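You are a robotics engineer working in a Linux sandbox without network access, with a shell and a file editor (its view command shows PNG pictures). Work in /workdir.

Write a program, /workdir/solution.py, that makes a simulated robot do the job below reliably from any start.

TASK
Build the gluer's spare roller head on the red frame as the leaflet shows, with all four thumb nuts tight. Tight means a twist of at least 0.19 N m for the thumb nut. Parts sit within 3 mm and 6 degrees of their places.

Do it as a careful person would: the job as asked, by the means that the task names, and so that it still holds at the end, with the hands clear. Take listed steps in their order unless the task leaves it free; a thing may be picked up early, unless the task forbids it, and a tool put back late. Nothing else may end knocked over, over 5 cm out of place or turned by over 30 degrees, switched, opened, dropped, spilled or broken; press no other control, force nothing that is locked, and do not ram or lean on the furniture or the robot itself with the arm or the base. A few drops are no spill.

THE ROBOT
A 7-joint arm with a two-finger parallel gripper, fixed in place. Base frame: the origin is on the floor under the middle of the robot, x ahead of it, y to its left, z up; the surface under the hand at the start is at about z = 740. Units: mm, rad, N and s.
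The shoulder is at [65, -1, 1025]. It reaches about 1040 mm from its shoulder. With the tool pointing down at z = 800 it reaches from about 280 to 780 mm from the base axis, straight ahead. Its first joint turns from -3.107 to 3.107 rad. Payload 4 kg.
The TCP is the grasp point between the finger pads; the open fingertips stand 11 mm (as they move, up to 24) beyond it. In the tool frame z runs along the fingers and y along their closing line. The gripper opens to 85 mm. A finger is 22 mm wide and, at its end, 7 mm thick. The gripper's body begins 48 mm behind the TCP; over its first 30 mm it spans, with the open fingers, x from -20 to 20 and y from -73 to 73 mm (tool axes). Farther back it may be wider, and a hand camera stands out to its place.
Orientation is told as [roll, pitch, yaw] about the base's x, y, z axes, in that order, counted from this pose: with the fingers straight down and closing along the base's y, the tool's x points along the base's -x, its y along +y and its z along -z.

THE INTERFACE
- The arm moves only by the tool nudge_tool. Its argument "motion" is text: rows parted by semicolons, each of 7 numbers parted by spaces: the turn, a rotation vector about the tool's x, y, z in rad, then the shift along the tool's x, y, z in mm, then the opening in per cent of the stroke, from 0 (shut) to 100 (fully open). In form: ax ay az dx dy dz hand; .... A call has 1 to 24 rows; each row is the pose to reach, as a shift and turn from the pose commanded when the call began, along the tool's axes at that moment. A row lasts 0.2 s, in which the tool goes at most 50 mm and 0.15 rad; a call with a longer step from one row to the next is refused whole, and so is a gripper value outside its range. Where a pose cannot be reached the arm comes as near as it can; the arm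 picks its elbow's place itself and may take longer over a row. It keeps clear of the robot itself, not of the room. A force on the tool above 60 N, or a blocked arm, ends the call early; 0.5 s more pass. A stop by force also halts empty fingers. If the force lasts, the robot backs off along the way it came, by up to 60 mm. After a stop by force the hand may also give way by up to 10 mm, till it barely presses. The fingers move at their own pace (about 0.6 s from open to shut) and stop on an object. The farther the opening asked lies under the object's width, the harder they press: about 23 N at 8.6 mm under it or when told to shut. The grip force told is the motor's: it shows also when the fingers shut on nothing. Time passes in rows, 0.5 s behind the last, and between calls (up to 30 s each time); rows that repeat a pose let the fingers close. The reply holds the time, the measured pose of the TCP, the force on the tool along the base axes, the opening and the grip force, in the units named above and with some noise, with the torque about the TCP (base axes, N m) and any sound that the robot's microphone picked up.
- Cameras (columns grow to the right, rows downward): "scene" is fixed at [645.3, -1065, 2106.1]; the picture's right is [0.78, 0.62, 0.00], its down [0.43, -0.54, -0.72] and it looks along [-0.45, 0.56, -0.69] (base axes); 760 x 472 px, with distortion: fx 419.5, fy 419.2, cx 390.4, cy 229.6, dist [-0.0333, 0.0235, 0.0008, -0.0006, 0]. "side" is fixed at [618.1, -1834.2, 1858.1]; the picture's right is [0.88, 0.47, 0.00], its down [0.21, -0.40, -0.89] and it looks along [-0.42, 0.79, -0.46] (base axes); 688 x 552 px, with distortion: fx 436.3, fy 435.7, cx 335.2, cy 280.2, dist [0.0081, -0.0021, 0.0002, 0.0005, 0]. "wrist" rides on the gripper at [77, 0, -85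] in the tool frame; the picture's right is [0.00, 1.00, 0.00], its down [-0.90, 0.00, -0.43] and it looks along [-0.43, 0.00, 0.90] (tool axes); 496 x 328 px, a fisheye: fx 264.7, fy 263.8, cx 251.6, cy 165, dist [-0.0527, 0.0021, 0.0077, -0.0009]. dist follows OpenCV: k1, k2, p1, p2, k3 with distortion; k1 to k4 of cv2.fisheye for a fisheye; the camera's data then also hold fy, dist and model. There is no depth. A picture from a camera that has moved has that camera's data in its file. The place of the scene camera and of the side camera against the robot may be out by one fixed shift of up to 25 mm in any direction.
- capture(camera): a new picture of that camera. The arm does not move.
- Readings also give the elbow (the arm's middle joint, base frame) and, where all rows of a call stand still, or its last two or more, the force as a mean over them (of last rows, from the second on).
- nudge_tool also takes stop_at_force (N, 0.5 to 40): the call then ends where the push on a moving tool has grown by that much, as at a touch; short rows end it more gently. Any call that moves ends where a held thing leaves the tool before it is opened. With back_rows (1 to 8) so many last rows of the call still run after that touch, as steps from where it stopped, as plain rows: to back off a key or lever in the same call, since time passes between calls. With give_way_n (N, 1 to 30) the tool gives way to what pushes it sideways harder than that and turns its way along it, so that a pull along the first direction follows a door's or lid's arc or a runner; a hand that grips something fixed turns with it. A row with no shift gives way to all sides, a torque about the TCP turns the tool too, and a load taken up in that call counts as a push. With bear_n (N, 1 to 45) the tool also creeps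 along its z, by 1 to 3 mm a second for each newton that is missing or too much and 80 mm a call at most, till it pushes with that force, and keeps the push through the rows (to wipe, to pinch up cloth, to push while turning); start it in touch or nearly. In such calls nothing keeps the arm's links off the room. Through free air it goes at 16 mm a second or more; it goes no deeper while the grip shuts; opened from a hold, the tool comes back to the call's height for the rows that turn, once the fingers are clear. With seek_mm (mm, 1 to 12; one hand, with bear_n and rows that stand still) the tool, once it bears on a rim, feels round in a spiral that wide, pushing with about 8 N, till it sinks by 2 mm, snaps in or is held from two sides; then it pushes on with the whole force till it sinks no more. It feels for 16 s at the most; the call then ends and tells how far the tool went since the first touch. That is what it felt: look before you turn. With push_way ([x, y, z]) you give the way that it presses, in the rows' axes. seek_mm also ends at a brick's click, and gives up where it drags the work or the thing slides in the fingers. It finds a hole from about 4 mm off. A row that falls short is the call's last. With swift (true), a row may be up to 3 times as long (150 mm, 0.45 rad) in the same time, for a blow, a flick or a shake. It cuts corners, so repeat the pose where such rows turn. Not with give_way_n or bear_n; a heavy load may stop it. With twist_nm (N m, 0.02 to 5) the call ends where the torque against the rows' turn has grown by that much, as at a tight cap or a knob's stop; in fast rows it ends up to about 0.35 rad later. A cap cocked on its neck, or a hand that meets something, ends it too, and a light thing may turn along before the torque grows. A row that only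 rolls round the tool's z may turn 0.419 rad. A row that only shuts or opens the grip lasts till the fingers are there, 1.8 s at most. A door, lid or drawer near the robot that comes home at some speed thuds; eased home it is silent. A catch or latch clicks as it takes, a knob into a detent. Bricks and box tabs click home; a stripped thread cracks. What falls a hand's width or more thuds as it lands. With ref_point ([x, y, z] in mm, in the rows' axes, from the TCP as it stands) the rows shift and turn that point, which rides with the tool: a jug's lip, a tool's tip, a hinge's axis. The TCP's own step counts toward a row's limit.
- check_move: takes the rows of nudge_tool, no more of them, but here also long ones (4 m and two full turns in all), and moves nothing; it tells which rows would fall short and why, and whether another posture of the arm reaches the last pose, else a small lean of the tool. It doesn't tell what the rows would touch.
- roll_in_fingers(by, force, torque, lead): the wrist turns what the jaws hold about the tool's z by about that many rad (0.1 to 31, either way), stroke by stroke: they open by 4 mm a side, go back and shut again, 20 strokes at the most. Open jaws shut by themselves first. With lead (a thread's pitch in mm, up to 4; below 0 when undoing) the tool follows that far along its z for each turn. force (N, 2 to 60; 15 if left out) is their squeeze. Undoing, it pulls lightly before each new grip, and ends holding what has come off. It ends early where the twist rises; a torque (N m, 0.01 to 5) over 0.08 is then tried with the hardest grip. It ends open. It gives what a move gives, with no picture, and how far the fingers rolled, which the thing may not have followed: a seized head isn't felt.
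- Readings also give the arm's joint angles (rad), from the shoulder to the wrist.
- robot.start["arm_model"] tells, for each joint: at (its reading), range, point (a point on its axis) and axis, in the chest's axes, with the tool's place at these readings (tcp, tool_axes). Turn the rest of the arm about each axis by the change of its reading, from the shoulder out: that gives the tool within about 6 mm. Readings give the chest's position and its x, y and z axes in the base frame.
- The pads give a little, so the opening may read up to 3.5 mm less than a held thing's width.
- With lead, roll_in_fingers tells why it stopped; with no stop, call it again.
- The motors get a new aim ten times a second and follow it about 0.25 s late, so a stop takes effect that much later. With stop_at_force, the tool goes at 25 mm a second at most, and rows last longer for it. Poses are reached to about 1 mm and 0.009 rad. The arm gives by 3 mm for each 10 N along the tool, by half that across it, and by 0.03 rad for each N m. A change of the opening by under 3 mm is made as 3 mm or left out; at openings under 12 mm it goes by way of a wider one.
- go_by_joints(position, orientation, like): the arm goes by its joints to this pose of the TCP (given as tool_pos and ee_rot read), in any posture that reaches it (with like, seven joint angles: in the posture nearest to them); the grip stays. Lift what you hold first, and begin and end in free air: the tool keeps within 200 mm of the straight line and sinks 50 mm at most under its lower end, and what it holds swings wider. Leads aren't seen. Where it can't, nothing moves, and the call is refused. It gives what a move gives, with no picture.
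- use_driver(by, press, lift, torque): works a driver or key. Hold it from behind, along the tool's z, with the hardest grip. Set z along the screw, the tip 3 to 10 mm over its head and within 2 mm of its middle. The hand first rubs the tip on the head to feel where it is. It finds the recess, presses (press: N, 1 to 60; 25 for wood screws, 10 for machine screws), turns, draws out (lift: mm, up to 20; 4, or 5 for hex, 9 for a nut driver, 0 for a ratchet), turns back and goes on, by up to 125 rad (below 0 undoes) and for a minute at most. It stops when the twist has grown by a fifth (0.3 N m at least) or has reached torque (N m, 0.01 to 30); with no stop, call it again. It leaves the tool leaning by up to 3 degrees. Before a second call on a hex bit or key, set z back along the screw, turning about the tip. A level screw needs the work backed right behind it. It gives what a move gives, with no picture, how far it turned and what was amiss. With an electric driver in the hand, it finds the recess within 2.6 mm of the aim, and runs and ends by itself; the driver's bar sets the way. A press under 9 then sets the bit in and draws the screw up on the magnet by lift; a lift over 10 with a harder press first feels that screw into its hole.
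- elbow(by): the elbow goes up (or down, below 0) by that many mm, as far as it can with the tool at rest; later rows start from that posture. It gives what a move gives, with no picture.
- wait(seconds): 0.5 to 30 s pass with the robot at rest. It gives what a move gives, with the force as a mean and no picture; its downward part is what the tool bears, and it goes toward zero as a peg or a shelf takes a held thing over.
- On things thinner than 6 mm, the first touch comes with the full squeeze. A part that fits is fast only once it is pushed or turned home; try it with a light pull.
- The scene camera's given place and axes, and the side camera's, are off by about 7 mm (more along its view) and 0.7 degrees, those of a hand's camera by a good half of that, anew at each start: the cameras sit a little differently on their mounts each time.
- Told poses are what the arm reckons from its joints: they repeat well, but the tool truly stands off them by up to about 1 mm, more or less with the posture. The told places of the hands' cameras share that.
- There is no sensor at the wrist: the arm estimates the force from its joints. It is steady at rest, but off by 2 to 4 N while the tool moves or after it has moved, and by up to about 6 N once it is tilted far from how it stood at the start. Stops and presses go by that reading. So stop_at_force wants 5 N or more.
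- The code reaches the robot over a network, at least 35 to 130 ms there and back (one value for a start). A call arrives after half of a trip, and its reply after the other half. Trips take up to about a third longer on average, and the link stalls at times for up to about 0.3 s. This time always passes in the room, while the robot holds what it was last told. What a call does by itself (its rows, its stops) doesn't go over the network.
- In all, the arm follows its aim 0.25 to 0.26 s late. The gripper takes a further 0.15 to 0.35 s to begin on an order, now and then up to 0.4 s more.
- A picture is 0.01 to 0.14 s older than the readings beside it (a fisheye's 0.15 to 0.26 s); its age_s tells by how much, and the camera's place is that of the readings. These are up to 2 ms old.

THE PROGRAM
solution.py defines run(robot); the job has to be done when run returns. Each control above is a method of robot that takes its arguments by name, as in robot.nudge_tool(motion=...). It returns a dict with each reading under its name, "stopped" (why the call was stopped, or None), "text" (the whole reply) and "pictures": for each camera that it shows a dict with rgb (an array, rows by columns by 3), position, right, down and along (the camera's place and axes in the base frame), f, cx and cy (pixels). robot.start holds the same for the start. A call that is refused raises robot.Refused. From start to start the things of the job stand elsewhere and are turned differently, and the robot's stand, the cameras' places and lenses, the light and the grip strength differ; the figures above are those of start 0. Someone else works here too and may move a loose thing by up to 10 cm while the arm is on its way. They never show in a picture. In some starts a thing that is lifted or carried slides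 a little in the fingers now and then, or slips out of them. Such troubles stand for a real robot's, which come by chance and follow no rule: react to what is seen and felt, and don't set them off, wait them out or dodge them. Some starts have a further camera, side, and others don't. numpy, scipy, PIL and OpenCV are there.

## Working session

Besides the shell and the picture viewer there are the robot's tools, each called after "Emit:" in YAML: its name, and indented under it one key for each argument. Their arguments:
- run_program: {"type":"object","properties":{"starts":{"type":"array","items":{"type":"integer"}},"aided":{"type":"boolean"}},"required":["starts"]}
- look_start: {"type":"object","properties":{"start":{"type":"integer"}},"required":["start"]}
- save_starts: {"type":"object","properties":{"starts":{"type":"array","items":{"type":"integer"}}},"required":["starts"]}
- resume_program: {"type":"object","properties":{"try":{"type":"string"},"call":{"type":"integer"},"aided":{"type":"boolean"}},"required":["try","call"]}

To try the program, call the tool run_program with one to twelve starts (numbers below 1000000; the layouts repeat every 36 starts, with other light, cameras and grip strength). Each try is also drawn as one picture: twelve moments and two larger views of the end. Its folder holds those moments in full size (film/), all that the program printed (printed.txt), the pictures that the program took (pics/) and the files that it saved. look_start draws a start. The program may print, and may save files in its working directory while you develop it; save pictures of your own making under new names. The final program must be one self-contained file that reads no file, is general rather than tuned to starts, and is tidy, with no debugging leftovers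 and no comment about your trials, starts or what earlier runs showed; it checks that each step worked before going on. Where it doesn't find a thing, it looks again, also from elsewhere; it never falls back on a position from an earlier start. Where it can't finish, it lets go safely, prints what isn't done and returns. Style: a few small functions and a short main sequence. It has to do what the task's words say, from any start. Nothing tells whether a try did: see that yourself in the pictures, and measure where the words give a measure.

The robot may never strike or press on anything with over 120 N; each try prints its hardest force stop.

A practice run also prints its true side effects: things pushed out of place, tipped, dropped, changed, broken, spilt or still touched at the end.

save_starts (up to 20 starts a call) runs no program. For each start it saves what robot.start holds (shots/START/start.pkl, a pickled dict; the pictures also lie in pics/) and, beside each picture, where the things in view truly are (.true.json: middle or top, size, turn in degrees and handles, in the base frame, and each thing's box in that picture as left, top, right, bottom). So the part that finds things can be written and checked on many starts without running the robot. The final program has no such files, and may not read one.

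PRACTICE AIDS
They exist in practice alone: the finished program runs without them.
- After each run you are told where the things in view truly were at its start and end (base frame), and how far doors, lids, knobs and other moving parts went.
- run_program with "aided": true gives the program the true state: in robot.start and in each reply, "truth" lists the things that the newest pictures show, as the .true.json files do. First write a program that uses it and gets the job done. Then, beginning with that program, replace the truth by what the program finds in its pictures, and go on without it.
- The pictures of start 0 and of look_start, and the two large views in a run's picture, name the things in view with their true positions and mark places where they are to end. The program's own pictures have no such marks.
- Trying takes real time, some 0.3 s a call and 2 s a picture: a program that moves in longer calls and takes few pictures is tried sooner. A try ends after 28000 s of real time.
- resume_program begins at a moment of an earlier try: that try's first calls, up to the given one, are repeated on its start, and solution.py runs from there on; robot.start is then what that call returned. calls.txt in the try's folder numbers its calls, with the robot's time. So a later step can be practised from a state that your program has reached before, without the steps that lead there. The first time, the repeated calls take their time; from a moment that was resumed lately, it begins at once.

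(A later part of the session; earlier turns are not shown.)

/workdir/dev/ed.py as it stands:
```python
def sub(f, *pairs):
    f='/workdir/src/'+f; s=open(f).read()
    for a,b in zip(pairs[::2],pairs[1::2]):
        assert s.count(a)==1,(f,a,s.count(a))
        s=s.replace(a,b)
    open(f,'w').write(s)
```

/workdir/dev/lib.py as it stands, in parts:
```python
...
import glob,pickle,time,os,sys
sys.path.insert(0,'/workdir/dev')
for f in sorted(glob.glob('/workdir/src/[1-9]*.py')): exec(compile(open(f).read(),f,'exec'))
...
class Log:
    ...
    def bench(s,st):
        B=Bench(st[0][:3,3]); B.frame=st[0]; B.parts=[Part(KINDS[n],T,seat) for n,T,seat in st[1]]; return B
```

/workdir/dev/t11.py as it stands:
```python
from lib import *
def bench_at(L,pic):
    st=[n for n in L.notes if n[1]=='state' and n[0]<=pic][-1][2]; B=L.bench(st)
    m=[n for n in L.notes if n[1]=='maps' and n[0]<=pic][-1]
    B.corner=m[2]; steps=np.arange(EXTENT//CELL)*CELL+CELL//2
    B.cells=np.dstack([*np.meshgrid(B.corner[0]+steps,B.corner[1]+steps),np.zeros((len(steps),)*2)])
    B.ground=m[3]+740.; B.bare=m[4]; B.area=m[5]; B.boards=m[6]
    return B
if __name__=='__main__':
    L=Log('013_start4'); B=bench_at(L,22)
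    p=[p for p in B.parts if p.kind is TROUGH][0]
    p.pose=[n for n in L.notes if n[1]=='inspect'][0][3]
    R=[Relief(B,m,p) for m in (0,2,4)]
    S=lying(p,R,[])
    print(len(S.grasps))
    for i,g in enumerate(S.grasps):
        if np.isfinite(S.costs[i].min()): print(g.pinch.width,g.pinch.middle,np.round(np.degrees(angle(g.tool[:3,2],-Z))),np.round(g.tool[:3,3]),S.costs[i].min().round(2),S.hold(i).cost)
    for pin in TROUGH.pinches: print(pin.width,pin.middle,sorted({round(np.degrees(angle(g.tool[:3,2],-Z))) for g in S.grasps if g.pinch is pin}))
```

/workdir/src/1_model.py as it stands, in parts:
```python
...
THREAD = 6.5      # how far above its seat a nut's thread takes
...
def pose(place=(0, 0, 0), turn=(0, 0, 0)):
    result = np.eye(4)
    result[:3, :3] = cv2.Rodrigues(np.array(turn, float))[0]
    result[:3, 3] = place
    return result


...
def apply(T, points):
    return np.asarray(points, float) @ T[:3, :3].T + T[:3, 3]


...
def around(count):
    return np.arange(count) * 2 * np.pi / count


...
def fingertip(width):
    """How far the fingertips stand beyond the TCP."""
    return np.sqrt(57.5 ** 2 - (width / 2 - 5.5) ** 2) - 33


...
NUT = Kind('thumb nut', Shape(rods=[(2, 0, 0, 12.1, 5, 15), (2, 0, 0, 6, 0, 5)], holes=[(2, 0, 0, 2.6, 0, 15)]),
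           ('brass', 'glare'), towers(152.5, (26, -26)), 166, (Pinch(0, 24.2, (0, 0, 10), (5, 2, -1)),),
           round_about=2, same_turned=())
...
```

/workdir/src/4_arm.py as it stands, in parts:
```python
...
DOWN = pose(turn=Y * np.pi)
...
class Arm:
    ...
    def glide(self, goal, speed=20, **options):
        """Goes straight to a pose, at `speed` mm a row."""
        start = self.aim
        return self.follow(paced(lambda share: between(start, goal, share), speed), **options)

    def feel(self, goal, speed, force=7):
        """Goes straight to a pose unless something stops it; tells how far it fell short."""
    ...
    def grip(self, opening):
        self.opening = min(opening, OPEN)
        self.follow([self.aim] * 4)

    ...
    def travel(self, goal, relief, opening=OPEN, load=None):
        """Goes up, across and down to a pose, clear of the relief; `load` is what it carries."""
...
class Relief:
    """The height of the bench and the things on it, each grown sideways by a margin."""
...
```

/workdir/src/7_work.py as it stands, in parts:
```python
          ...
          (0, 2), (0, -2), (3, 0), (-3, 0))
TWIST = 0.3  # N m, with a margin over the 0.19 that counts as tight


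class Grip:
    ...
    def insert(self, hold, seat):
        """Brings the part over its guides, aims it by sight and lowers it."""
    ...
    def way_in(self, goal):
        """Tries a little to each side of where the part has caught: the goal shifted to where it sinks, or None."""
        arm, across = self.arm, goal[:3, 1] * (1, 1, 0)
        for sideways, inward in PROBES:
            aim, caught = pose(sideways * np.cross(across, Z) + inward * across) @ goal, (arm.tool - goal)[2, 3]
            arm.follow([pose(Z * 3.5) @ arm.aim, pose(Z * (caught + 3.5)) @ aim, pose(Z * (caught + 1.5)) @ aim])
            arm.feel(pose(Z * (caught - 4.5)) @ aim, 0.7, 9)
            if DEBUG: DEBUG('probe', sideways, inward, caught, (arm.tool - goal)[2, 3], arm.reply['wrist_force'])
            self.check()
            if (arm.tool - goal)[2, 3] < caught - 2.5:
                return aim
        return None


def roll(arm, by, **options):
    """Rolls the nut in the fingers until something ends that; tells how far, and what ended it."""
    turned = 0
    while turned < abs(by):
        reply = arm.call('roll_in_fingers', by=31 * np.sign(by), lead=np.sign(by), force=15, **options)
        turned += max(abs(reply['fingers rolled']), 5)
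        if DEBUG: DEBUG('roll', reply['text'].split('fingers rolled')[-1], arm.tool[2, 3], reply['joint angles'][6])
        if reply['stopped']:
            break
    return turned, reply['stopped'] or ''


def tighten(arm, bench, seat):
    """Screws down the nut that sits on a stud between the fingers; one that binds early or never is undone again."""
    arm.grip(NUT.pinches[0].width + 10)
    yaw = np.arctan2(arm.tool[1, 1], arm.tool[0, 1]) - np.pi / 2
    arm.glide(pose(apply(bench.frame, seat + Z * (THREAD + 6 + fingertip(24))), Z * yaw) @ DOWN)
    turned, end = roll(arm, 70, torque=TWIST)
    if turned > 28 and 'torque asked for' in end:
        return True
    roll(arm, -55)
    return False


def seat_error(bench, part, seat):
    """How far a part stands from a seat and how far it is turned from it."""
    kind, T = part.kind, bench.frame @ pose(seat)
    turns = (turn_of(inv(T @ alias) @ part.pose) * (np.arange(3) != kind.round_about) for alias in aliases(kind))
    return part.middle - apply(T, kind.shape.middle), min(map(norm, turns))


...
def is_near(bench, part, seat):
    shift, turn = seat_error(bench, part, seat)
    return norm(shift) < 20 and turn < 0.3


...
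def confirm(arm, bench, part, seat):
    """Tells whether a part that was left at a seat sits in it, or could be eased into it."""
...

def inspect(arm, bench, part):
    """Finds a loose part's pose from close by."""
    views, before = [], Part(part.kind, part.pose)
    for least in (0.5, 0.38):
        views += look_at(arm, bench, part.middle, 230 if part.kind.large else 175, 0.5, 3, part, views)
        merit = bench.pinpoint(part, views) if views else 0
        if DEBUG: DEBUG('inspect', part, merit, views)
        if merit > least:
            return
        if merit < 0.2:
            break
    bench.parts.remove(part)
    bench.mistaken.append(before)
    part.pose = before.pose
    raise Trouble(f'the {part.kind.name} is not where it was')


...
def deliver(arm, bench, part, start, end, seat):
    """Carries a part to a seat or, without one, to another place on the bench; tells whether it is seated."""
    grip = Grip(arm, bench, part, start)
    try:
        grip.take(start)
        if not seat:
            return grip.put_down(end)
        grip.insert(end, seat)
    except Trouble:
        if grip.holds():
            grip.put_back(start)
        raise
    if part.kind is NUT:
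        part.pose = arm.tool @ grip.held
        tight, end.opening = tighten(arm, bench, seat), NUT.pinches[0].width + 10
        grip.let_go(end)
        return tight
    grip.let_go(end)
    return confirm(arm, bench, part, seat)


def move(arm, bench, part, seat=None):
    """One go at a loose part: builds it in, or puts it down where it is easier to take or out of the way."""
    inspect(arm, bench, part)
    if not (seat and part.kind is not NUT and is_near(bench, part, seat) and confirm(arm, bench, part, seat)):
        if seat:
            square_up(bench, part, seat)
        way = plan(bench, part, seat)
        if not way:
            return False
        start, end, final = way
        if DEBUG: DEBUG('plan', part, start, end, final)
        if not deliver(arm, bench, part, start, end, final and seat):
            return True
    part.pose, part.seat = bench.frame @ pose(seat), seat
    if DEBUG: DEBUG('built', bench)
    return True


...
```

```bash
cd /workdir && ls runs | tail -15 && grep -h "roll" runs/030_start42/log.txt | cut -c1-260 | head -40; echo; grep -h "^.*roll " runs/030_start40/log.txt | cut -c1-260 | head -20; cat dev/ed.py dev/build.sh dev/final.sh dev/mkres.py
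```

```text
028_start3
028_start7
029_start7
030_start37
030_start40
030_start41
030_start42
030_start43
030_start44
030_start45
030_start48
030_start51
030_start52
030_start53
030_start55
p46 == ribbed glue roller [281. 471. 774.] tilt 1 merit 0.64 t 556.4
p81 == chrome roller [697.  42. 775.] tilt 90 merit 0.62 t 986.5
p138 roll : 16.057 / strokes: 6 928.1 -3.06
p138 roll : 15.708 / strokes: 6 927.2 -3.06
p138 roll : 5.864 / strokes: 4 / stopped: the twist at the wrist rose to the torque asked for 927.5 -2.22
p143 roll : 15.882 / strokes: 6 928.4 -3.05
p143 roll : 15.708 / strokes: 6 928.4 -3.06
p143 roll : 3.142 / strokes: 2 / stopped: the grip shut on nothing 931.0 -0.29
p143 roll : 0.0 / strokes: 0 / stopped: the jaws are shut, and hold nothing 931.0 -0.29

p156 roll : 16.232 / strokes: 6 926.4 -3.05
p156 roll : 15.708 / strokes: 6 924.2 -3.06
p156 roll : 5.847 / strokes: 5 / stopped: the twist at the wrist rose to the torque asked for 924.2 -2.32
p161 roll : 16.057 / strokes: 6 926.3 -3.06
p161 roll : 15.708 / strokes: 6 924.6 -3.07
p161 roll : 5.864 / strokes: 4 / stopped: the twist at the wrist rose to the torque asked for 924.4 -2.38
p168 roll : 15.359 / strokes: 6 929.0 -2.68
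p168 roll : 15.708 / strokes: 6 926.9 -2.69
p168 roll : 7.208 / strokes: 5 / stopped: the twist at the wrist rose to the torque asked for 926.0 0.32
p173 roll : 15.359 / strokes: 6 927.5 -2.76
p173 roll : 15.708 / strokes: 6 924.9 -2.76
p173 roll : 7.208 / strokes: 5 / stopped: the twist at the wrist rose to the torque asked for 923.9 -0.09
def sub(f, *pairs):
    f='/workdir/src/'+f; s=open(f).read()
    for a,b in zip(pairs[::2],pairs[1::2]):
        assert s.count(a)==1,(f,a,s.count(a))
        s=s.replace(a,b)
    open(f,'w').write(s)
#!/bin/bash
cd /workdir; cat src/[1-9]*.py dev/harness.py dev/$1.py > solution.py; python -m py_compile solution.py
#!/bin/bash
# the tidy build
cd /workdir; cat src/[1-9]*.py | grep -v 'if DEBUG: ' | grep -v '^DEBUG = None' > ${1:-solution.py}; python -m py_compile ${1:-solution.py}
# mkres.py RUN PIC [extra.py] : writes dev/rs.py, which restores the state noted at picture count PIC; prints the call to resume at
from t11 import *
import base64,zlib
run,pic=sys.argv[1],int(sys.argv[2]); L=Log(run)
st=[n for n in L.notes if n[1]=='state' and n[0]<=pic][-1]; m=[n for n in L.notes if n[1]=='maps' and n[0]<=pic][-1]
home=[n for n in L.notes if n[1]=='state'][0][2][0]
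blob=base64.b64encode(zlib.compress(pickle.dumps((st[2],m[2:7],L.d['mount'],L.d['gains'],home)))).decode()
open('dev/rs.py','w').write(f'''
import base64 as _b64, zlib as _zl
def survey(arm):
    st, m, arm.mount, arm.gains, home = _pk.loads(_zl.decompress(_b64.b64decode("{blob}")))
    K = {{k.name: k for k in LEAFLET}}; B = Bench(m[0] + EXTENT // 2); B.frame = st[0]
    B.parts = [Part(K[n], T, seat) for n, T, seat in st[1]]
    B.ground, B.bare, B.area, B.boards = m[1] + 740., m[2], m[3], m[4]; B.home = home
    return B
'''+(open(f'dev/{sys.argv[3]}.py').read() if len(sys.argv)>3 else ''))
caps=[l.split()[0] for l in open(f'runs/{run}/calls.txt') if 'capture' in l]
print('state of picture',st[0],'call',caps[st[0]-1])
```

```bash
cd /workdir && cat src/6_plan.py src/5_look.py src/3_bench.py
```

```text
# ---------------------------------------------------------------- choosing grasps

APPROACH = 25  # the last stretch to a grasp runs along the fingers


@dataclass(eq=False)
class Grasp:
    tool: np.ndarray  # in the part's axes
    pinch: Pinch
    cost: float


@dataclass(eq=False)
class Hold:
    """The gripper on a part, somewhere on the bench."""
    grasp: Grasp
    pose: np.ndarray
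    opening: float  # with which the fingers come and go
    cost: float

    @property
    def tool(self):
        return self.pose @ self.grasp.tool


@lru_cache
def grasps(kind):
    found, skin = [], kind.shape.skin[::1 + len(kind.shape.skin) // 2000]
    swings = np.radians(np.arange(-70, 71, 10)) if kind.large else wrap(around(24))
    shifts = (0, 5, -5, 8, -8) if kind.large else (0, 5, -5)
    for pinch in kind.pinches:
        square = pose(pinch.middle, Z * np.pi / 2 * (1 - pinch.axis)) @ DOWN
        ways = product((0, np.pi), swings if pinch.sense > 0 else (0,), pinch.depths, shifts)
        for flip, swing, depth, shift in ways:
            tool = square @ pose(turn=Z * flip) @ pose(turn=Y * swing)
            tool = tool @ pose((shift, 0, depth - fingertip(pinch.width)))
            if not gripper(round(pinch.width + 3 * pinch.sense)).contains(apply(inv(tool), skin), 0.5).any():
                cost = pinch.cost + 0.15 * pinch.depths.index(depth) + 0.06 * abs(shift) + 0.3 * abs(np.sin(2 * swing))
                found.append(Grasp(tool, pinch, cost))
    return found


@lru_cache
def aliases(kind):
    """The turns that leave a part looking the same."""
    middle, axes = pose(kind.shape.middle), np.eye(3)
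    spins = [axes[0] * 0] if kind.round_about is None else around(24)[:, None] * axes[kind.round_about]
    halves = [axes[0] * 0] + [np.pi * axes[axis] for axis in kind.same_turned]
    return [middle @ pose(turn=spin) @ pose(turn=half) @ inv(middle) for spin, half in product(spins, halves)]


@lru_cache
def sweep(width, opening):
    """Points of the gripper as it comes in open and then shuts."""
    shut, wide = (np.vstack([skin[skin[:, 2] > -20], skin[::7]])
                  for skin in (gripper(round(w)).skin for w in (width, opening)))
    return np.vstack([shut, wide, wide[::3] - Z * APPROACH / 2, wide[::3] - Z * APPROACH])


class Stance:
    """A part at one place, and how the gripper can get at it there; `poses` are its variants with their costs."""

    def __init__(self, kind, poses, reliefs, plays=(14, 7), ceiling=TABLE + 60, least_gap=1.0):
        self.grasps, self.reliefs, self.plays, self.least_gap, self.holds = grasps(kind), reliefs, plays, least_gap, {}
        self.poses = np.array([T @ alias for (T, _), alias in product(poses, aliases(kind))])
        self.tools = self.poses @ np.array([grasp.tool for grasp in self.grasps])[:, None]
        self.costs = strain(self.tools) + np.repeat([cost for _, cost in poses], len(aliases(kind)))
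        lifted = np.array([pose(Z * (ceiling - kind.shape.bottom(T))) for T in self.poses]) @ self.tools
        self.costs[np.isinf(strain(lifted) + strain(self.tools @ pose(-Z * APPROACH)))] = np.inf

    def hold(self, index):
        """The easiest hold with one of the grasps."""
        if index not in self.holds:
            grasp, costs = self.grasps[index], self.costs[index]
            best = Hold(grasp, None, OPEN, np.inf)
            for option, play in product(np.argsort(costs), self.plays):
                if costs[option] >= best.cost:
                    break
                opening = min(grasp.pinch.width + play, OPEN) if grasp.pinch.sense > 0 else grasp.pinch.width - 14
                tool = self.tools[index, option]
                points = sweep(grasp.pinch.width, opening)
                if all(self.reliefs[0].gap(apply(tool, some)) > self.least_gap for some in (points[::97], points)):
                    gaps = np.array([relief.gap(apply(tool, points)) for relief in self.reliefs])
                    tight = 2 * max(1 - gaps[0], 0) + 0.06 * (3 - gaps[1:]).clip(0, 4).sum()
                    cost = costs[option] + 0.2 * self.plays.index(play) + tight
                    best = min(best, Hold(grasp, self.poses[option], opening, cost), key=lambda hold: hold.cost)
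            self.holds[index] = best
        return self.holds[index]


def transfer(start, end, limit=np.inf):
    """The cost and the two holds of the easiest way to carry a part from one stance to another."""
    bounds = start.costs.min(1) + end.costs.min(1) + [grasp.cost for grasp in start.grasps]
    best = (limit, None, None)
    for index in np.argsort(bounds):
        if bounds[index] >= best[0]:
            break
        if end.hold(index).cost < best[0]:
            cost = start.grasps[index].cost + start.hold(index).cost + end.hold(index).cost
            best = min(best, (cost, start.hold(index), end.hold(index)), key=lambda way: way[0])
    return best


def seated(kind, frame, seat, reliefs):
    """The stance at a seat, or as little above it as lets the gripper in."""
    rises = [THREAD] if kind is NUT else np.arange(0, kind.slide + 1, 2)
    poses = [(frame @ pose(seat + Z * rise), 0.1 * rise) for rise in rises]
    stance = Stance(kind, poses, reliefs, (8, 3.5), TABLE + STUD_TOP + 8)
    if kind is NUT:
        stance.costs[stance.tools[..., 2, 2] > -0.999] = np.inf
    return stance


def lying(part, reliefs, failed):
    """The stance where a part lies. The light comb may be pinched askew: it swings true as the fingers shut."""
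    kind, flange = part.kind, pose(part.kind.pinches[0].middle)

    def askew(axis, degrees):
        return [(part.pose @ flange @ pose(turn=axis * by) @ inv(flange), 5 * abs(by)) for by in np.radians(degrees)]
    stance = Stance(kind, askew(X, range(-20, 21, 5) if kind is COMB else [0]), reliefs, least_gap=-1.5)
    if kind is COMB and not transfer(stance, stance)[1]:
        stance = Stance(kind, askew(Z, range(-70, 71, 5)), reliefs, (70,))
        stance.costs[[grasp.pinch is not kind.pinches[0] for grasp in stance.grasps]] = np.inf
    for tool in failed:
        shifted = norm((stance.tools - tool)[..., :3, 3], axis=-1)
        turned = norm(np.cross(stance.tools[..., :3, 1], tool[:3, 1]), axis=-1)
        stance.costs += np.exp(-shifted / 6 - 2 * turned)
    return stance


def resting(bench, part, tilt, away=0):
    """Poses for putting a part down on level, bare places, upright or on its side, at least `away` from where it is."""
    shape, room, poses = part.kind.shape, 0, []
    free = cv2.medianBlur(np.uint8(bench.bare), 5) * (1 - bench.footprint(bench.things(part), 6))
    for level in (TABLE, BOARD):
        room += CELL * cv2.distanceTransform(free * (bench.ground == level), cv2.DIST_L2, 5)
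    distance = norm(bench.cells - part.middle * (1, 1, 0), axis=2)
    effort = abs(norm(bench.cells[..., :2] - SHOULDER[:2], axis=2) - 540) / 8 + distance / 40
    for yaw in around(1 if part.kind.round_about == 2 and not tilt else 24 if part.kind.large else 12):
        T = pose(turn=Z * yaw) @ pose(turn=Y * tilt) @ pose(-shape.middle)
        clear = cv2.erode(room, filled(np.zeros((73, 73)), [hull(apply(T, shape.edges)[:, :2] / CELL + 36)]))
        score = np.where((clear > 6) & (distance >= away), clear.clip(0, 45) - effort, -np.inf)
        for _ in range(3):
            cell = np.unravel_index(score.argmax(), score.shape)
            if score[cell] > -np.inf:
                place = bench.cells[cell] + Z * (bench.ground[cell] - shape.bottom(T))
                poses.append((pose(place) @ T, (45 - score[cell]) / 100))
                score[norm(bench.cells - bench.cells[cell], axis=2) < 80] = -np.inf
    return poses


def plan(bench, part, seat=None):
    """Two holds for carrying a part, and whether that takes it to its seat or only to a handier pose."""
    kind, reliefs = part.kind, [Relief(bench, margin, part) for margin in (0, 2, 4)]
    start = lying(part, reliefs, bench.failed)
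    end = seat and seated(kind, bench.frame, seat, reliefs)
    cost, *holds = transfer(start, end) if seat else (np.inf, None, None)
    best = (cost - 2, *holds, True)
    away = 0 if seat else 150
    upright = resting(bench, part, 0, away) if best[0] > 0 else []
    for T, cost in upright:
        stop = Stance(kind, [(T, cost)], reliefs)
        best = detour(best, start, stop, transfer(stop, end or stop)[0])
    if best[1] is None and upright and not kind.large:
        righted = Stance(kind, upright, reliefs)
        for T, cost in resting(bench, part, np.pi / 2, away):
            stop = Stance(kind, [(T, cost)], reliefs)
            best = detour(best, start, stop, transfer(stop, righted)[0])
    return best[1] and best[1:]


def detour(best, start, stop, onward):
    """The better of a plan and the way by a stop, from which it costs so much onward."""
    if onward < best[0]:
        cost, *holds = transfer(start, stop, best[0] - onward)
        if holds[0]:
            return (cost + onward, *holds, False)
    return best


# ---------------------------------------------------------------- looking

VARIETY = np.random.default_rng(0)  # so that a second look is not the same as the first


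def vantages(bench, target, distance, slant, count, others, taken):
    """Tool poses that show a point past the others: from different sides, about `slant` off the vertical."""
    relief, azimuth = Relief(bench, 15), np.arctan2(*(target - SHOULDER)[1::-1])
    sides = around(8) + VARIETY.uniform(-0.4, 0.4)
    leans = [(0, 0)] + [(r * np.cos(a), r * np.sin(a)) for r in (0.22, 0.45, 0.7, 0.95) for a in sides]
    sight = apply(CAMERA, (0, -0.1, 1)) - CAMERA[:3, 3]
    options = list(product(leans, np.linspace(-2.6, 2.6, 9), (1, 1.25, 1.6)))
    tools = np.array([pose(target) @ orientation(azimuth, lean, twist) @ pose(-CAMERA[:3, 3] - sight * distance * more)
                      for lean, twist, more in options])
    lines = tools[:, :3, :3] @ sight / norm(sight)
    costs = 0.4 * strain(tools) + abs(np.arccos(-lines[:, 2]) - slant) + [more for _, _, more in options]
    costs[posture(tools)[0] > LONGEST - 8] = np.inf
    chosen, used = [], [(target - view.eye) / norm(target - view.eye) for view in taken]
    while len(chosen) < count:
        apart = np.arccos((lines @ np.reshape(used, (-1, 3)).T).clip(-1, 1)).min(1, initial=0.75)
        best = np.argmin(costs - 1.6 * apart)
        if costs[best] == np.inf:
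            break
        costs[best], eye = np.inf, apply(tools[best], CAMERA[:3, 3])
        spot = target + lattice((-8, 8), (-8, 8), (4,))
        if (relief.gap(apply(tools[best], gripper(OPEN).skin)) > 12
                and not any(shape.hides(apply(inv(T), eye), apply(inv(T), spot)).sum() > 1 for shape, T in others)):
            chosen.append(tools[best])
            used.append(lines[best])
    return chosen


def look_at(arm, bench, target, distance, slant, count, part=None, taken=()):
    """Views of a place; if it is that of a part, from where nothing hides it."""
    tools = vantages(bench, target, distance, slant, count, bench.things(part, target), taken) if part else []
    tools += vantages(bench, target, distance, slant, count - len(tools), (), taken) if len(tools) < 2 else []
    if not tools and count > 1:
        raise Trouble('there is no place to look from')
    views, relief = [], Relief(bench, 25)
    while tools:
        nearest = np.argmin([abs(bearings(tool)[5] - bearings(arm.tool)[5]) for tool in tools])
        arm.travel(tools.pop(nearest), relief)
        views.append(arm.photograph())
    return views


def overview(arm, azimuth):
    """A picture from high over the bench."""
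    bench = Bench(arm.tool[:3, 3])
    bench.ground += 230
    arm.travel(tool_at(azimuth, 330, 1075, 0, -0.45, 0), Relief(bench, 1))
    return arm.photograph()


def spot_frame(bench, views):
    """The frame's pose where the views show the most red, or None."""
    red = cv2.GaussianBlur(bench.overhead(views, FRAME.colours, TABLE + 15, ()), (0, 0), 45 / CELL)
    if red.max() < 0.5:
        return None
    place = bench.cells.reshape(-1, 3)[red.argmax()] + Z * TABLE
    span = np.arange(-14, 15) * 3
    poses = search(FRAME, views, [pose(place, Z * yaw) for yaw in around(72)], lattice(span, span, (0,)), keep=4)
    best = best_of(FRAME, [fit(FRAME.shape, T, views, LEVEL, reaches=(6, 5, 4, 3)) for T in poses], views)
    return standing(best.pose) if best.fill > 0.7 else None


def tour(arm, bench, spread=0.7):
    """Views of the boards, aimed this share of the way from their middles to their corners."""
    boards = sorted(bench.boards, key=lambda corners: norm(corners.mean(0) - arm.tool[:3, 3]))
    targets = [spread * corner + (1 - spread) * corners.mean(0) for corners in boards for corner in corners]
    return [view for target in targets for view in look_at(arm, bench, target, 290, 0.1, 1)]


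def look_at_frame(arm, bench):
    return look_at(arm, bench, bench.frame[:3, 3] + Z * 60, 260, 0.3, 4)


def survey(arm):
    """Finds the frame, calibrates the camera on it, charts the bench and finds the parts."""
    views, start = [], bearings(arm.tool)[0]
    for azimuth in sorted(np.arange(-5, 6) * 0.4, key=lambda a: abs(a - 0.5 * start)):
        views = [overview(arm, azimuth), *views[:2]]
        frame = spot_frame(Bench(views[0].eye), views) if len(views) > 1 else None
        if frame is not None:
            break
    else:
        raise Trouble('the red frame is not to be seen')
    bench = Bench(frame[:3, 3])
    bench.frame = frame
    azimuth = np.arctan2(*(frame[:3, 3] - SHOULDER)[1::-1])
    views += [overview(arm, azimuth + side) for side in (0.6, -0.6)]
    bench.chart(views)
    close = look_at_frame(arm, bench)
    bench.frame, arm.mount = calibrate(frame, views + close)
    bench.frame = best_of(FRAME, [bench.frame, bench.frame @ pose(turn=Z * np.pi)], close).pose
    views += close + tour(arm, bench)
    bench.frame, arm.mount = calibrate(bench.frame, views)
    bench.chart(views)
    bench.discover(views)
    bench.chart_rests()
    return bench


def look_again(arm, bench, kind, place):
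    """Updates the loose parts: about a place, and farther afield while one of this kind is missing."""
    def complete(views, levels):
        bench.forget(views)
        bench.discover(views, levels)
        if DEBUG: DEBUG('again', bench, views)
        return not bench.missing(kind)
    low, high = np.arange(BOARD, 790, 7), np.arange(BOARD, 900, 7)
    views = look_at(arm, bench, np.r_[place[:2], BOARD], 280, 0.35, 3)
    if not complete(views, low):
        close = look_at_frame(arm, bench) + look_at(arm, bench, bench.frame[:3, 3] + Z * 70, 260, 0.8, 5)
        bench.follow_frame(close)
        if not complete(close, high):
            views += close + tour(arm, bench)
            if not complete(views, low):
                complete(views + tour(arm, bench, 1.2), low)


# ---------------------------------------------------------------- the bench

CELL, EXTENT = 3, 1440  # the grid of the overhead maps
PERCH = 32              # how high the rests on the boards can hold a thing


@dataclass(eq=False)
class Part:
    kind: Kind
    pose: np.ndarray
    seat: tuple = None  # set once it is built in

    @property
    def middle(self):
        return apply(self.pose, self.kind.shape.middle)


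def standing(T):
    """The nearest pose that stands on the bench."""
    return pose((*T[:2, 3], TABLE), Z * turn_of(T)[2])


def blobs(mask, least):
    """The outlines of the patches in a map that are larger than `least` square mm."""
    outlines = cv2.findContours(mask.astype(np.uint8), cv2.RETR_EXTERNAL, cv2.CHAIN_APPROX_SIMPLE)[0]
    return [outline for outline in outlines if cv2.contourArea(outline) * CELL ** 2 > least]


def opened(mask, radius):
    return cv2.morphologyEx(mask.astype(np.uint8), cv2.MORPH_OPEN, disc(round(radius / CELL)))


def hull(points):
    return cv2.convexHull(np.float32(points))


def filled(like, outlines):
    mask = np.zeros(like.shape, np.uint8)
    for outline in outlines:
        cv2.fillConvexPoly(mask, np.int32(np.round(outline)), 1)
    return mask


class Bench:
    """What is known of the bench: the frame, the parts and the height of what they lie on."""

    def __init__(self, centre):
        self.corner = np.round(centre[:2]) - EXTENT // 2
        steps = np.arange(EXTENT // CELL) * CELL + CELL // 2
        xs, ys = np.meshgrid(self.corner[0] + steps, self.corner[1] + steps)
        self.cells = np.dstack([xs, ys, 0 * xs])
        self.frame, self.parts = None, []
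        self.home = None                     # where the frame stood, if it had to be slid nearer
        self.mistaken, self.failed = [], []  # parts that proved not to be there, tool poses that gave no grip
        self.area = np.ones(self.cells.shape[:2], np.uint8)  # where parts can lie
        self.ground = self.area * TABLE
        self.bare, self.boards = self.area < 0, []

    def things(self, but=None, near=None):
        """Shapes and poses of the frame and the parts (near a place)."""
        return [(FRAME.shape, self.frame)] * (self.frame is not None) + [
            (part.kind.shape, part.pose) for part in self.parts
            if part is not but and (near is None or norm(part.middle - near) < 60 + part.kind.shape.size.max() / 2)]

    def loose(self):
        return [(part.kind.shape, part.pose) for part in self.parts if part.seat is None]

    def shift_frame(self, frame):
        """Takes a new pose for the frame, and with it for the parts that are built in."""
        for part in self.parts:
            if part.seat is not None:
                part.pose = frame @ inv(self.frame) @ part.pose
        self.frame = frame

    def follow_frame(self, views):
        """Finds the frame anew, if need be some way from its last pose; tells whether the views show it."""
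        last, others, span = standing(self.frame), self.things()[1:], np.arange(-12, 13) * 2
        best = best_of(FRAME, [fit(FRAME.shape, last, views, STANDING, others)], views, others)
        for far in (0, 100):
            if best.edges < 0.45:
                places, turns = lattice(*[np.arange(-far, far + 1, 50)] * 2, (0,)), np.arange(-10, 11) * 0.03
                poses = [pose(place) @ last @ pose(turn=Z * turn) for place, turn in product(places, turns)]
                fits = [fit(FRAME.shape, T, views, STANDING, others, (8, 6, 4, 3, 2, 1.5, 1.5))
                        for T in search(FRAME, views, poses, lattice(span, span, (0,)), others)]
                best = best_of(FRAME, [best.pose, *fits], views, others)
        if DEBUG: DEBUG('frame', self, best, views)
        if best.edges > 0.35:
            self.shift_frame(best.pose)
        return best.edges > 0.35

    def overhead(self, views, colours, height, things):
        """For each cell at this height, the share of the views that show these colours there."""
        hits, seen = 0, 0.02
        for view in views:
            uv = view.project(self.cells + Z * height)
            weight = sample(view.clear_of(things), uv) * (200 / norm(self.cells + Z * height - view.eye, axis=2)) ** 2
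            behind = view.eye + (self.cells + Z * height - view.eye) * (view.eye[2] - TABLE) / (view.eye[2] - height)
            weight *= sample(self.area, (behind[..., :2] - self.corner) / CELL)
            hits, seen = hits + weight * sample(view.mask(colours), uv), seen + weight
        return np.float32(hits / seen)

    def chart(self, views):
        """Maps the mat, the boards and tall things like the leaflet."""
        self.area[:] = 1
        mat = self.overhead(views, ('mat',), TABLE, self.things())
        wood = self.overhead(views, ('wood',), BOARD, self.things())
        top = filled(mat, [cv2.convexHull(np.vstack(blobs(opened(mat > 0.5, 6), 5000)))])
        outlines = [cv2.boxPoints(cv2.minAreaRect(b)) for b in blobs(opened(wood > 0.5, 9) * top, 30000)]
        boards = filled(mat, outlines)
        self.boards = [np.c_[(outline + 0.5) * CELL + self.corner, np.full(4, BOARD)] for outline in outlines]
        strange = (cv2.blur(mat + wood, (5, 5)) < 0.3) * top * (1 - boards) * (1 - self.footprint(self.things(), 30))
        tall = filled(mat, [cv2.convexHull(b) for b in blobs(opened(strange, 45), 0)])
        tall |= cv2.dilate(tall, disc(24 // CELL)) * strange
        self.area = cv2.erode(top * (1 - tall), disc(2)) * (norm(self.cells[..., :2] - SHOULDER[:2], axis=2) < 990)
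        heights = np.minimum(270, 2.5 * CELL * cv2.distanceTransform(tall, cv2.DIST_L2, 3))
        self.ground = np.where(boards, BOARD, TABLE) + heights
        self.bare = np.where(boards, wood, mat) * self.area > 0.6

    def chart_rests(self):
        """Adds the rests that the rollers lie on, since they stay behind."""
        for part in self.parts:
            if part.kind in (RIBBED, CHROME):
                T = pose((*part.middle[:2], BOARD), Z * np.arctan2(part.pose[1, 0], part.pose[0, 0]))
                rests = self.footprint([(REST, T @ pose(X * end)) for end in (85, -85)], 0)
                self.ground = np.maximum(self.ground, rests * (BOARD + REST.size[2]))

    def footprint(self, things, margin):
        outlines = [hull((apply(T, shape.edges)[:, :2] - self.corner) / CELL) for shape, T in things]
        return cv2.dilate(filled(self.area, outlines), disc(margin // CELL))

    def hints(self, kind, views, levels):
        """The places on these levels with the most of a kind's colour that nothing known explains."""
        size, frame = np.sort(kind.shape.size), self.footprint(self.things()[:1], 15)
        alike = [(part.kind.shape, part.pose) for part in self.parts if {*part.kind.colours} & {*kind.colours}]
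        known = alike if len(levels) > 1 else self.things()
        blur, shares = 0.28 * np.sqrt(size[1] * size[2]) / CELL, []
        for level in levels:
            share = self.overhead(views, kind.colours, level + 0.6 * kind.shape.size[2], known)
            share = cv2.GaussianBlur(share, (0, 0), blur) - cv2.GaussianBlur(share, (0, 0), 2 * blur)
            shares.append(share * (self.area if level < BOARD + PERCH else frame))
        shares = np.array(shares)
        peaks = np.argwhere((shares == maximum_filter(shares, (5, 7, 7))) & (shares > 0.04))
        peaks = peaks[np.argsort(-shares[tuple(peaks.T)])[:self.missing(kind) + 5 + len(levels) // 2]]
        return [self.cells[row, column] + Z * (levels[level] + kind.shape.size[2] / 2) for level, row, column in peaks]

    def missing(self, kind):
        return len(kind.seats) - sum(part.kind is kind for part in self.parts)

    def nearest(self, views, place):
        """The four nearest views in which the frame and the fingers leave a place in sight."""
        views = [view for view in views if view.sees(place[None], self.things()[:1])[0]]
        return sorted(views, key=lambda view: norm(view.eye - place))[:4]

    def forget(self, views):
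        """Drops the loose parts whose places the views show to be empty."""
        for part in [part for part in self.parts if part.seat is None]:
            near, others = self.nearest(views, part.middle), self.things(part, part.middle)
            if len(near) > 1:
                seen = judge(part.kind, fit(part.kind.shape, part.pose, near, others=others), near, others)
                if seen.length > 100 and seen.edges < 0.25:
                    self.parts.remove(part)

    def discover(self, views, levels=(BOARD,)):
        """Adds the missing parts that the views show: first the plain cases, then tipped and doubtful ones."""
        kinds = sorted(LEAFLET, key=lambda kind: -kind.shape.size.max())
        for tipped, kind in product((False, True), kinds):
            sightings = []
            for place in self.hints(kind, views, levels) if views and self.missing(kind) else ():
                near, others = self.nearest(views, place), self.things(near=place)
                if len(near) > 1:
                    sightings += [self.likeliest(kind, candidates(kind, place, near, others, way), near, others)
                                  for way in {False, tipped}]
            sightings.sort(key=lambda sighting: -sighting.merit)
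            if DEBUG: DEBUG('discover', kind, tipped, sightings)
            for sighting in sightings:
                part = Part(kind, sighting.pose)
                doubt = sum(old.kind is kind and norm(old.middle - part.middle) < 15 for old in self.mistaken)
                least = (0.38 if tipped else 0.55) + 0.1 * doubt
                if self.missing(kind) and sighting.merit > least and self.has_room_for(part):
                    self.parts.append(part)

    def likeliest(self, kind, poses, views, others):
        """The pose that the views bear out best, unless it lies sunk into the bench or floats over it."""
        floor = cv2.erode(np.float32(self.ground).clip(0, BOARD), disc(3))

        def worth(sighting):
            edges = apply(sighting.pose, kind.shape.edges)
            sunk = (lookup(floor, (edges[:, :2] - self.corner) / CELL) - edges[:, 2]).max()
            afloat = 0 if (abs(apply(inv(self.frame), edges.mean(0))[:2]) < (125, 90)).all() else -sunk - PERCH
            doubt = np.clip(max(sunk - 2, afloat), 0, 10) + (sighting.pose[2, 2] < -0.5)
            return sighting.worth - 0.025 * doubt * sighting.length
        return max((judge(kind, T, views, others) for T in poses), key=worth)

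    def pinpoint(self, part, views):
        """Finds a part's pose anew from near views, and tells its merit."""
        kind, others = part.kind, self.things(part, part.middle)
        for _ in range(3):
            before = part.pose
            poses = [fit(kind.shape, before, views, others=others), *neighbours(kind, before, views, others)]
            poses += [T for way in (False, True) for T in candidates(kind, part.middle, views, others, way, 10)]
            best = self.likeliest(kind, poses, views, others)
            part.pose = best.pose
            if best.edges < judge(kind, poses[0], views, others).edges + 0.02:
                break
        part.pose = level_if_likely(kind, best, views, others).pose
        return best.merit

    def has_room_for(self, part):
        skin = apply(part.pose, part.kind.shape.skin[::11])
        return all(shape.contains(apply(inv(T), skin), 1).mean() < 0.12 for shape, T in self.things(part, part.middle))
DEBUG = None
```

```bash
cd /workdir && cat > /tmp/e1.py <<'EOF'
import sys; sys.path.insert(0,'/workdir/dev')
from ed import sub
sub('7_work.py',
'''        arm, across = self.arm, goal[:3, 1] * (1, 1, 0)
        for sideways''','''        arm, across, first = self.arm, goal[:3, 1] * (1, 1, 0), self.arm.tool[2, 3]
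        for sideways''',
'''            if (arm.tool - goal)[2, 3] < caught - 2.5:
                return aim''','''            if arm.tool[2, 3] < first - 2.8:
                return aim''',
'''def roll(arm, by, **options):
    """Rolls the nut in the fingers until something ends that; tells how far, and what ended it."""
    turned = 0
    while turned < abs(by):
        reply =''','''def on_nut(bench, seat, height, yaw):
    """The tool pose for turning a nut that stands so high above its seat."""
    return pose(apply(bench.frame, seat + Z * (height + 6 + fingertip(NUT.pinches[0].width))), Z * yaw) @ DOWN


def roll(arm, bench, seat, height, by, **options):
    """Rolls a nut in the fingers until something ends that; tells how far, and what ended it."""
    turned = 0
    while turned < abs(by):
        yaw = np.arctan2(arm.tool[1, 1], arm.tool[0, 1]) - np.pi / 2
        arm.glide(on_nut(bench, seat, 1 if turned else height, yaw))  # the tool creeps as it rolls
        reply =''',
'''def tighten(arm, bench, seat):
    """Screws down the nut that sits on a stud between the fingers; one that binds early or never is undone again."""
    arm.grip(NUT.pinches[0].width + 10)
    yaw = np.arctan2(arm.tool[1, 1], arm.tool[0, 1]) - np.pi / 2
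    arm.glide(pose(apply(bench.frame, seat + Z * (THREAD + 6 + fingertip(24))), Z * yaw) @ DOWN)
    turned, end = roll(arm, 70, torque=TWIST)
    if turned > 28 and 'torque asked for' in end:
        return True
    roll(arm, -55)
    return False
''','''def tighten(arm, bench, seat, height=THREAD):
    """Screws down the nut that sits on a stud between the fingers; one that binds early or never is undone again."""
    arm.grip(AROUND_NUT)
    turned, end = roll(arm, bench, seat, height, 70, torque=TWIST)
    if 'torque asked for' in end and turned > 2 * np.pi * (height - 2):
        return True
    if 'torque asked for' in end or not end:
        roll(arm, bench, seat, 1, -55)
    return False
''',
'''TWIST = 0.3  # N m, with a margin over the 0.19 that counts as tight
''','''TWIST = 0.3      # N m, with a margin over the 0.19 that counts as tight
AROUND_NUT = 34  # the opening that leaves a nut free
''',
'''        tight, end.opening = tighten(arm, bench, seat), NUT.pinches[0].width + 10
''','''        tight, end.opening = tighten(arm, bench, seat), AROUND_NUT
''',
'''def inspect(arm, bench, part):
''','''def finish(arm, bench, part, seat):
    """Tells whether a part is at its seat already, and could be brought home from there."""
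    if part.kind is not NUT:
        return is_near(bench, part, seat) and confirm(arm, bench, part, seat)
    shift, turn = seat_error(bench, part, seat)
    if norm(shift[:2]) > 3 or shift[2] > THREAD + 2 or turn > 0.15:
        return False
    tool = min((on_nut(bench, seat, max(shift[2], 1), yaw) for yaw in around(12)), key=strain)
    arm.travel(pose(Z * 45) @ tool, Relief(bench, 25), AROUND_NUT)
    tight = arm.feel(tool, 3) < 4 and tighten(arm, bench, seat, max(shift[2], 1))
    arm.feel(pose(Z * 45) @ arm.aim, 8, 15)
    return tight


def inspect(arm, bench, part):
''',
'''    if not (seat and part.kind is not NUT and is_near(bench, part, seat) and confirm(arm, bench, part, seat)):
''','''    if not (seat and finish(arm, bench, part, seat)):
''')
EOF
python /tmp/e1.py && dev/final.sh /tmp/f.py && python dev/unused.py /tmp/f.py; grep -n "def white_balance" -A16 src/2_vision.py; cat dev/harness.py | head -70
```

```text
unused def run
long insert 28
long lines [(331, 122)]
22:def white_balance(picture):
23-    """The gains that give the mat and then, more exactly, the boards their usual colours."""
24-    rgb, gains = cv2.GaussianBlur(picture['rgb'], (0, 0), 1.5), np.ones(3)
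25-    for ranges, usual in (((60, 170, 0.1, 0.45, 0.2, 1), (98, 115, 90)), ((28, 41, 0.38, 0.58, 0.5, 9), (190, 150, 100))):
26-        pixels = rgb[within(to_hsv(rgb * gains), ranges)]
27-        if len(pixels) > 2000:
28-            gains = usual / np.median(pixels, 0)
29-    return gains
30-
31-
32-def balanced_hsv(image, gains):
33-    """Hue, saturation and brightness, with a clipped red restored and glare set apart."""
34-    rgb = image * gains
35-    rgb[..., 0] = np.maximum(rgb[..., 0], (image[..., 0] > 248) * 1.27 * rgb[..., 1])
36-    hsv = to_hsv(rgb)
37-    hsv[image[..., 1] > 243] = (60, 0, 5)
38-    return hsv


# ======== development harness
import resource as _rs, pickle as _pk, time as _tm
_LOG = dict(pics=[], notes=[])
_photo = Arm.photograph
def _photograph(self):
    v = _photo(self)
    p = {k: v.lens[k] for k in v.lens if k not in ('rgb',)}
    p['png'] = cv2.imencode('.png', v.lens['rgb'])[1]; p['width'] = self.width; p['time'] = self.reply['time']
    p['tool'] = self.tool.copy(); v.index = len(_LOG['pics']); _LOG['pics'].append(p); _LOG['mount'] = self.mount; _LOG['gains'] = self.gains
    return v
Arm.photograph = _photograph
def note(*a):
    _LOG['notes'].append((len(_LOG['pics']),) + a)
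def say(*a):
    with open('log.txt', 'a') as f: print('p%d' % len(_LOG['pics']), *a, file=f)
def _d(A, B, k=None):
    D = inv(A) @ B; m = k.shape.middle if k else np.zeros(3)
    return np.round(np.r_[apply(D, m) - m, np.degrees(turn_of(D))], 1)
def _desc(h):
    g = h.grasp.tool
    return f"w{h.grasp.pinch.width:.0f} o{h.opening:.0f} lean{np.degrees(angle(h.tool[:3,2],-Z)):.0f} c{h.cost:.1f}"
def DEBUG(tag, *a):
    if tag == 'discover': return
    if tag == 'reckon': return note(tag, a)
    if tag == 'inspect':
        p, m, V = a; note(tag, p.kind.name, p.pose.copy(), [v.index for v in V])
        return say('==', p.kind.name, np.round(p.middle), 'tilt %.0f merit %.2f' % (np.degrees(angle(p.pose[:3, 2], Z)), m), 't', _LOG['pics'][-1]['time'])
    if tag == 'plan':
        p, s, e, final = a
        return say(tag, _desc(s), '>', _desc(e), 'at', np.round(e.pose[:3, 3]), 'tip', np.round(apply(s.grasp.tool, (0, 0, fingertip(s.grasp.pinch.width)))), final)
    if tag == 'ready':
        p, v = a; return note(tag, p.kind.name, p.pose.copy(), [v.index])
    if tag == 'hand':
        p, v, held, st, sl = a; note(tag, p.kind.name, p.pose.copy(), [v.index]); note('held', v.index, held.copy())
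        c = apply(held, p.kind.shape.middle)
        def d(s):
            D = inv(v.tool) @ s.pose @ inv(held); return str(np.round(np.r_[apply(D, c) - c, np.degrees(turn_of(D))], 1)) + ' e%.2f' % s.edges
        return say(tag, d(st), *(['SLID', d(sl)] if p.pose is sl.pose else []))
    if tag == 'frame':
        b, s, V = a; note(tag, 'frame', s.pose.copy(), [v.index for v in V])
        return say(tag, _d(b.frame, s.pose)[[0, 1, 2, 5]], 'e%.2f l%.0f' % (s.edges, s.length))
    if tag == 'found':
        p, s, V = a; note('check', p.kind.name, p.pose.copy(), [v.index for v in V]); _LOG['seen'] = s; return
    if tag == 'check':
        b, p, shift, tilt = a; s = _LOG.pop('seen', None)
        if norm(shift) > 30: return
        return say(tag, 'shift %.1f tilt %.1f' % (norm(shift), np.degrees(tilt)), np.round(shift @ b.frame[:3, :3], 1), 'e%.2f l%.0f' % ((s.edges, s.length) if s else (1, 0)))
    if tag == 'built':
        note('state', state(a[0])); return save()
    if tag in ('state', 'again'):
        note('state', state(a[0])); note('maps', a[0].corner, np.uint8(a[0].ground - 740), a[0].bare, a[0].area, a[0].boards, [v.index for v in a[1]] if len(a) > 1 else None)
        return say(tag, 'missing', [k.name for k in LEAFLET if a[0].missing(k)], _rs.getrusage(0).ru_maxrss // 1024, 'MB', round(_tm.process_time()), 'cpu')
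    if tag == 'TROUBLE': print('p%d' % len(_LOG['pics']), a[0][:60])
    say(tag, *[np.round(x, 2) if isinstance(x, (float, np.ndarray)) else ' / '.join(l for l in x.split('\n') if not l.startswith(('time', 'ee_rot', 'joint', 'elbow', 'chest'))) if isinstance(x, str) else x for x in a])
def save():
    _pk.dump(_LOG, open('log.pkl', 'wb'))
def state(bench):
    return bench.frame.copy(), [(p.kind.name, p.pose.copy(), p.seat) for p in bench.parts]
np.set_printoptions(suppress=True, linewidth=200)
_run = run
def run(robot):
    try: _run(robot)
    finally: save(); say('end', _rs.getrusage(0).ru_maxrss // 1024, 'MB', round(_tm.process_time()), 'cpu')
```

```bash
cd /workdir && cat > /tmp/e2.py <<'EOF'
import sys; sys.path.insert(0,'/workdir/dev')
from ed import sub
sub('2_vision.py',
'''    for ranges, usual in (((60, 170, 0.1, 0.45, 0.2, 1), (98, 115, 90)), ((28, 41, 0.38, 0.58, 0.5, 9), (190, 150, 100))):
''','''    mat, wood = (60, 170, 0.1, 0.45, 0.2, 1), (28, 41, 0.38, 0.58, 0.5, 9)
    for ranges, usual in ((mat, (98, 115, 90)), (wood, (190, 150, 100))):
''')
EOF
python /tmp/e2.py && dev/final.sh /tmp/f.py && python dev/unused.py /tmp/f.py; dev/build.sh none; df -h . | tail -1; du -sh runs; rm -rf runs/0[0-2]*/pics; du -sh runs
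```

```text
unused def run
long insert 28
long lines []
/dev/vda        252G  5.2G   77G   7% /
3.0G	runs
2.9G	runs
```

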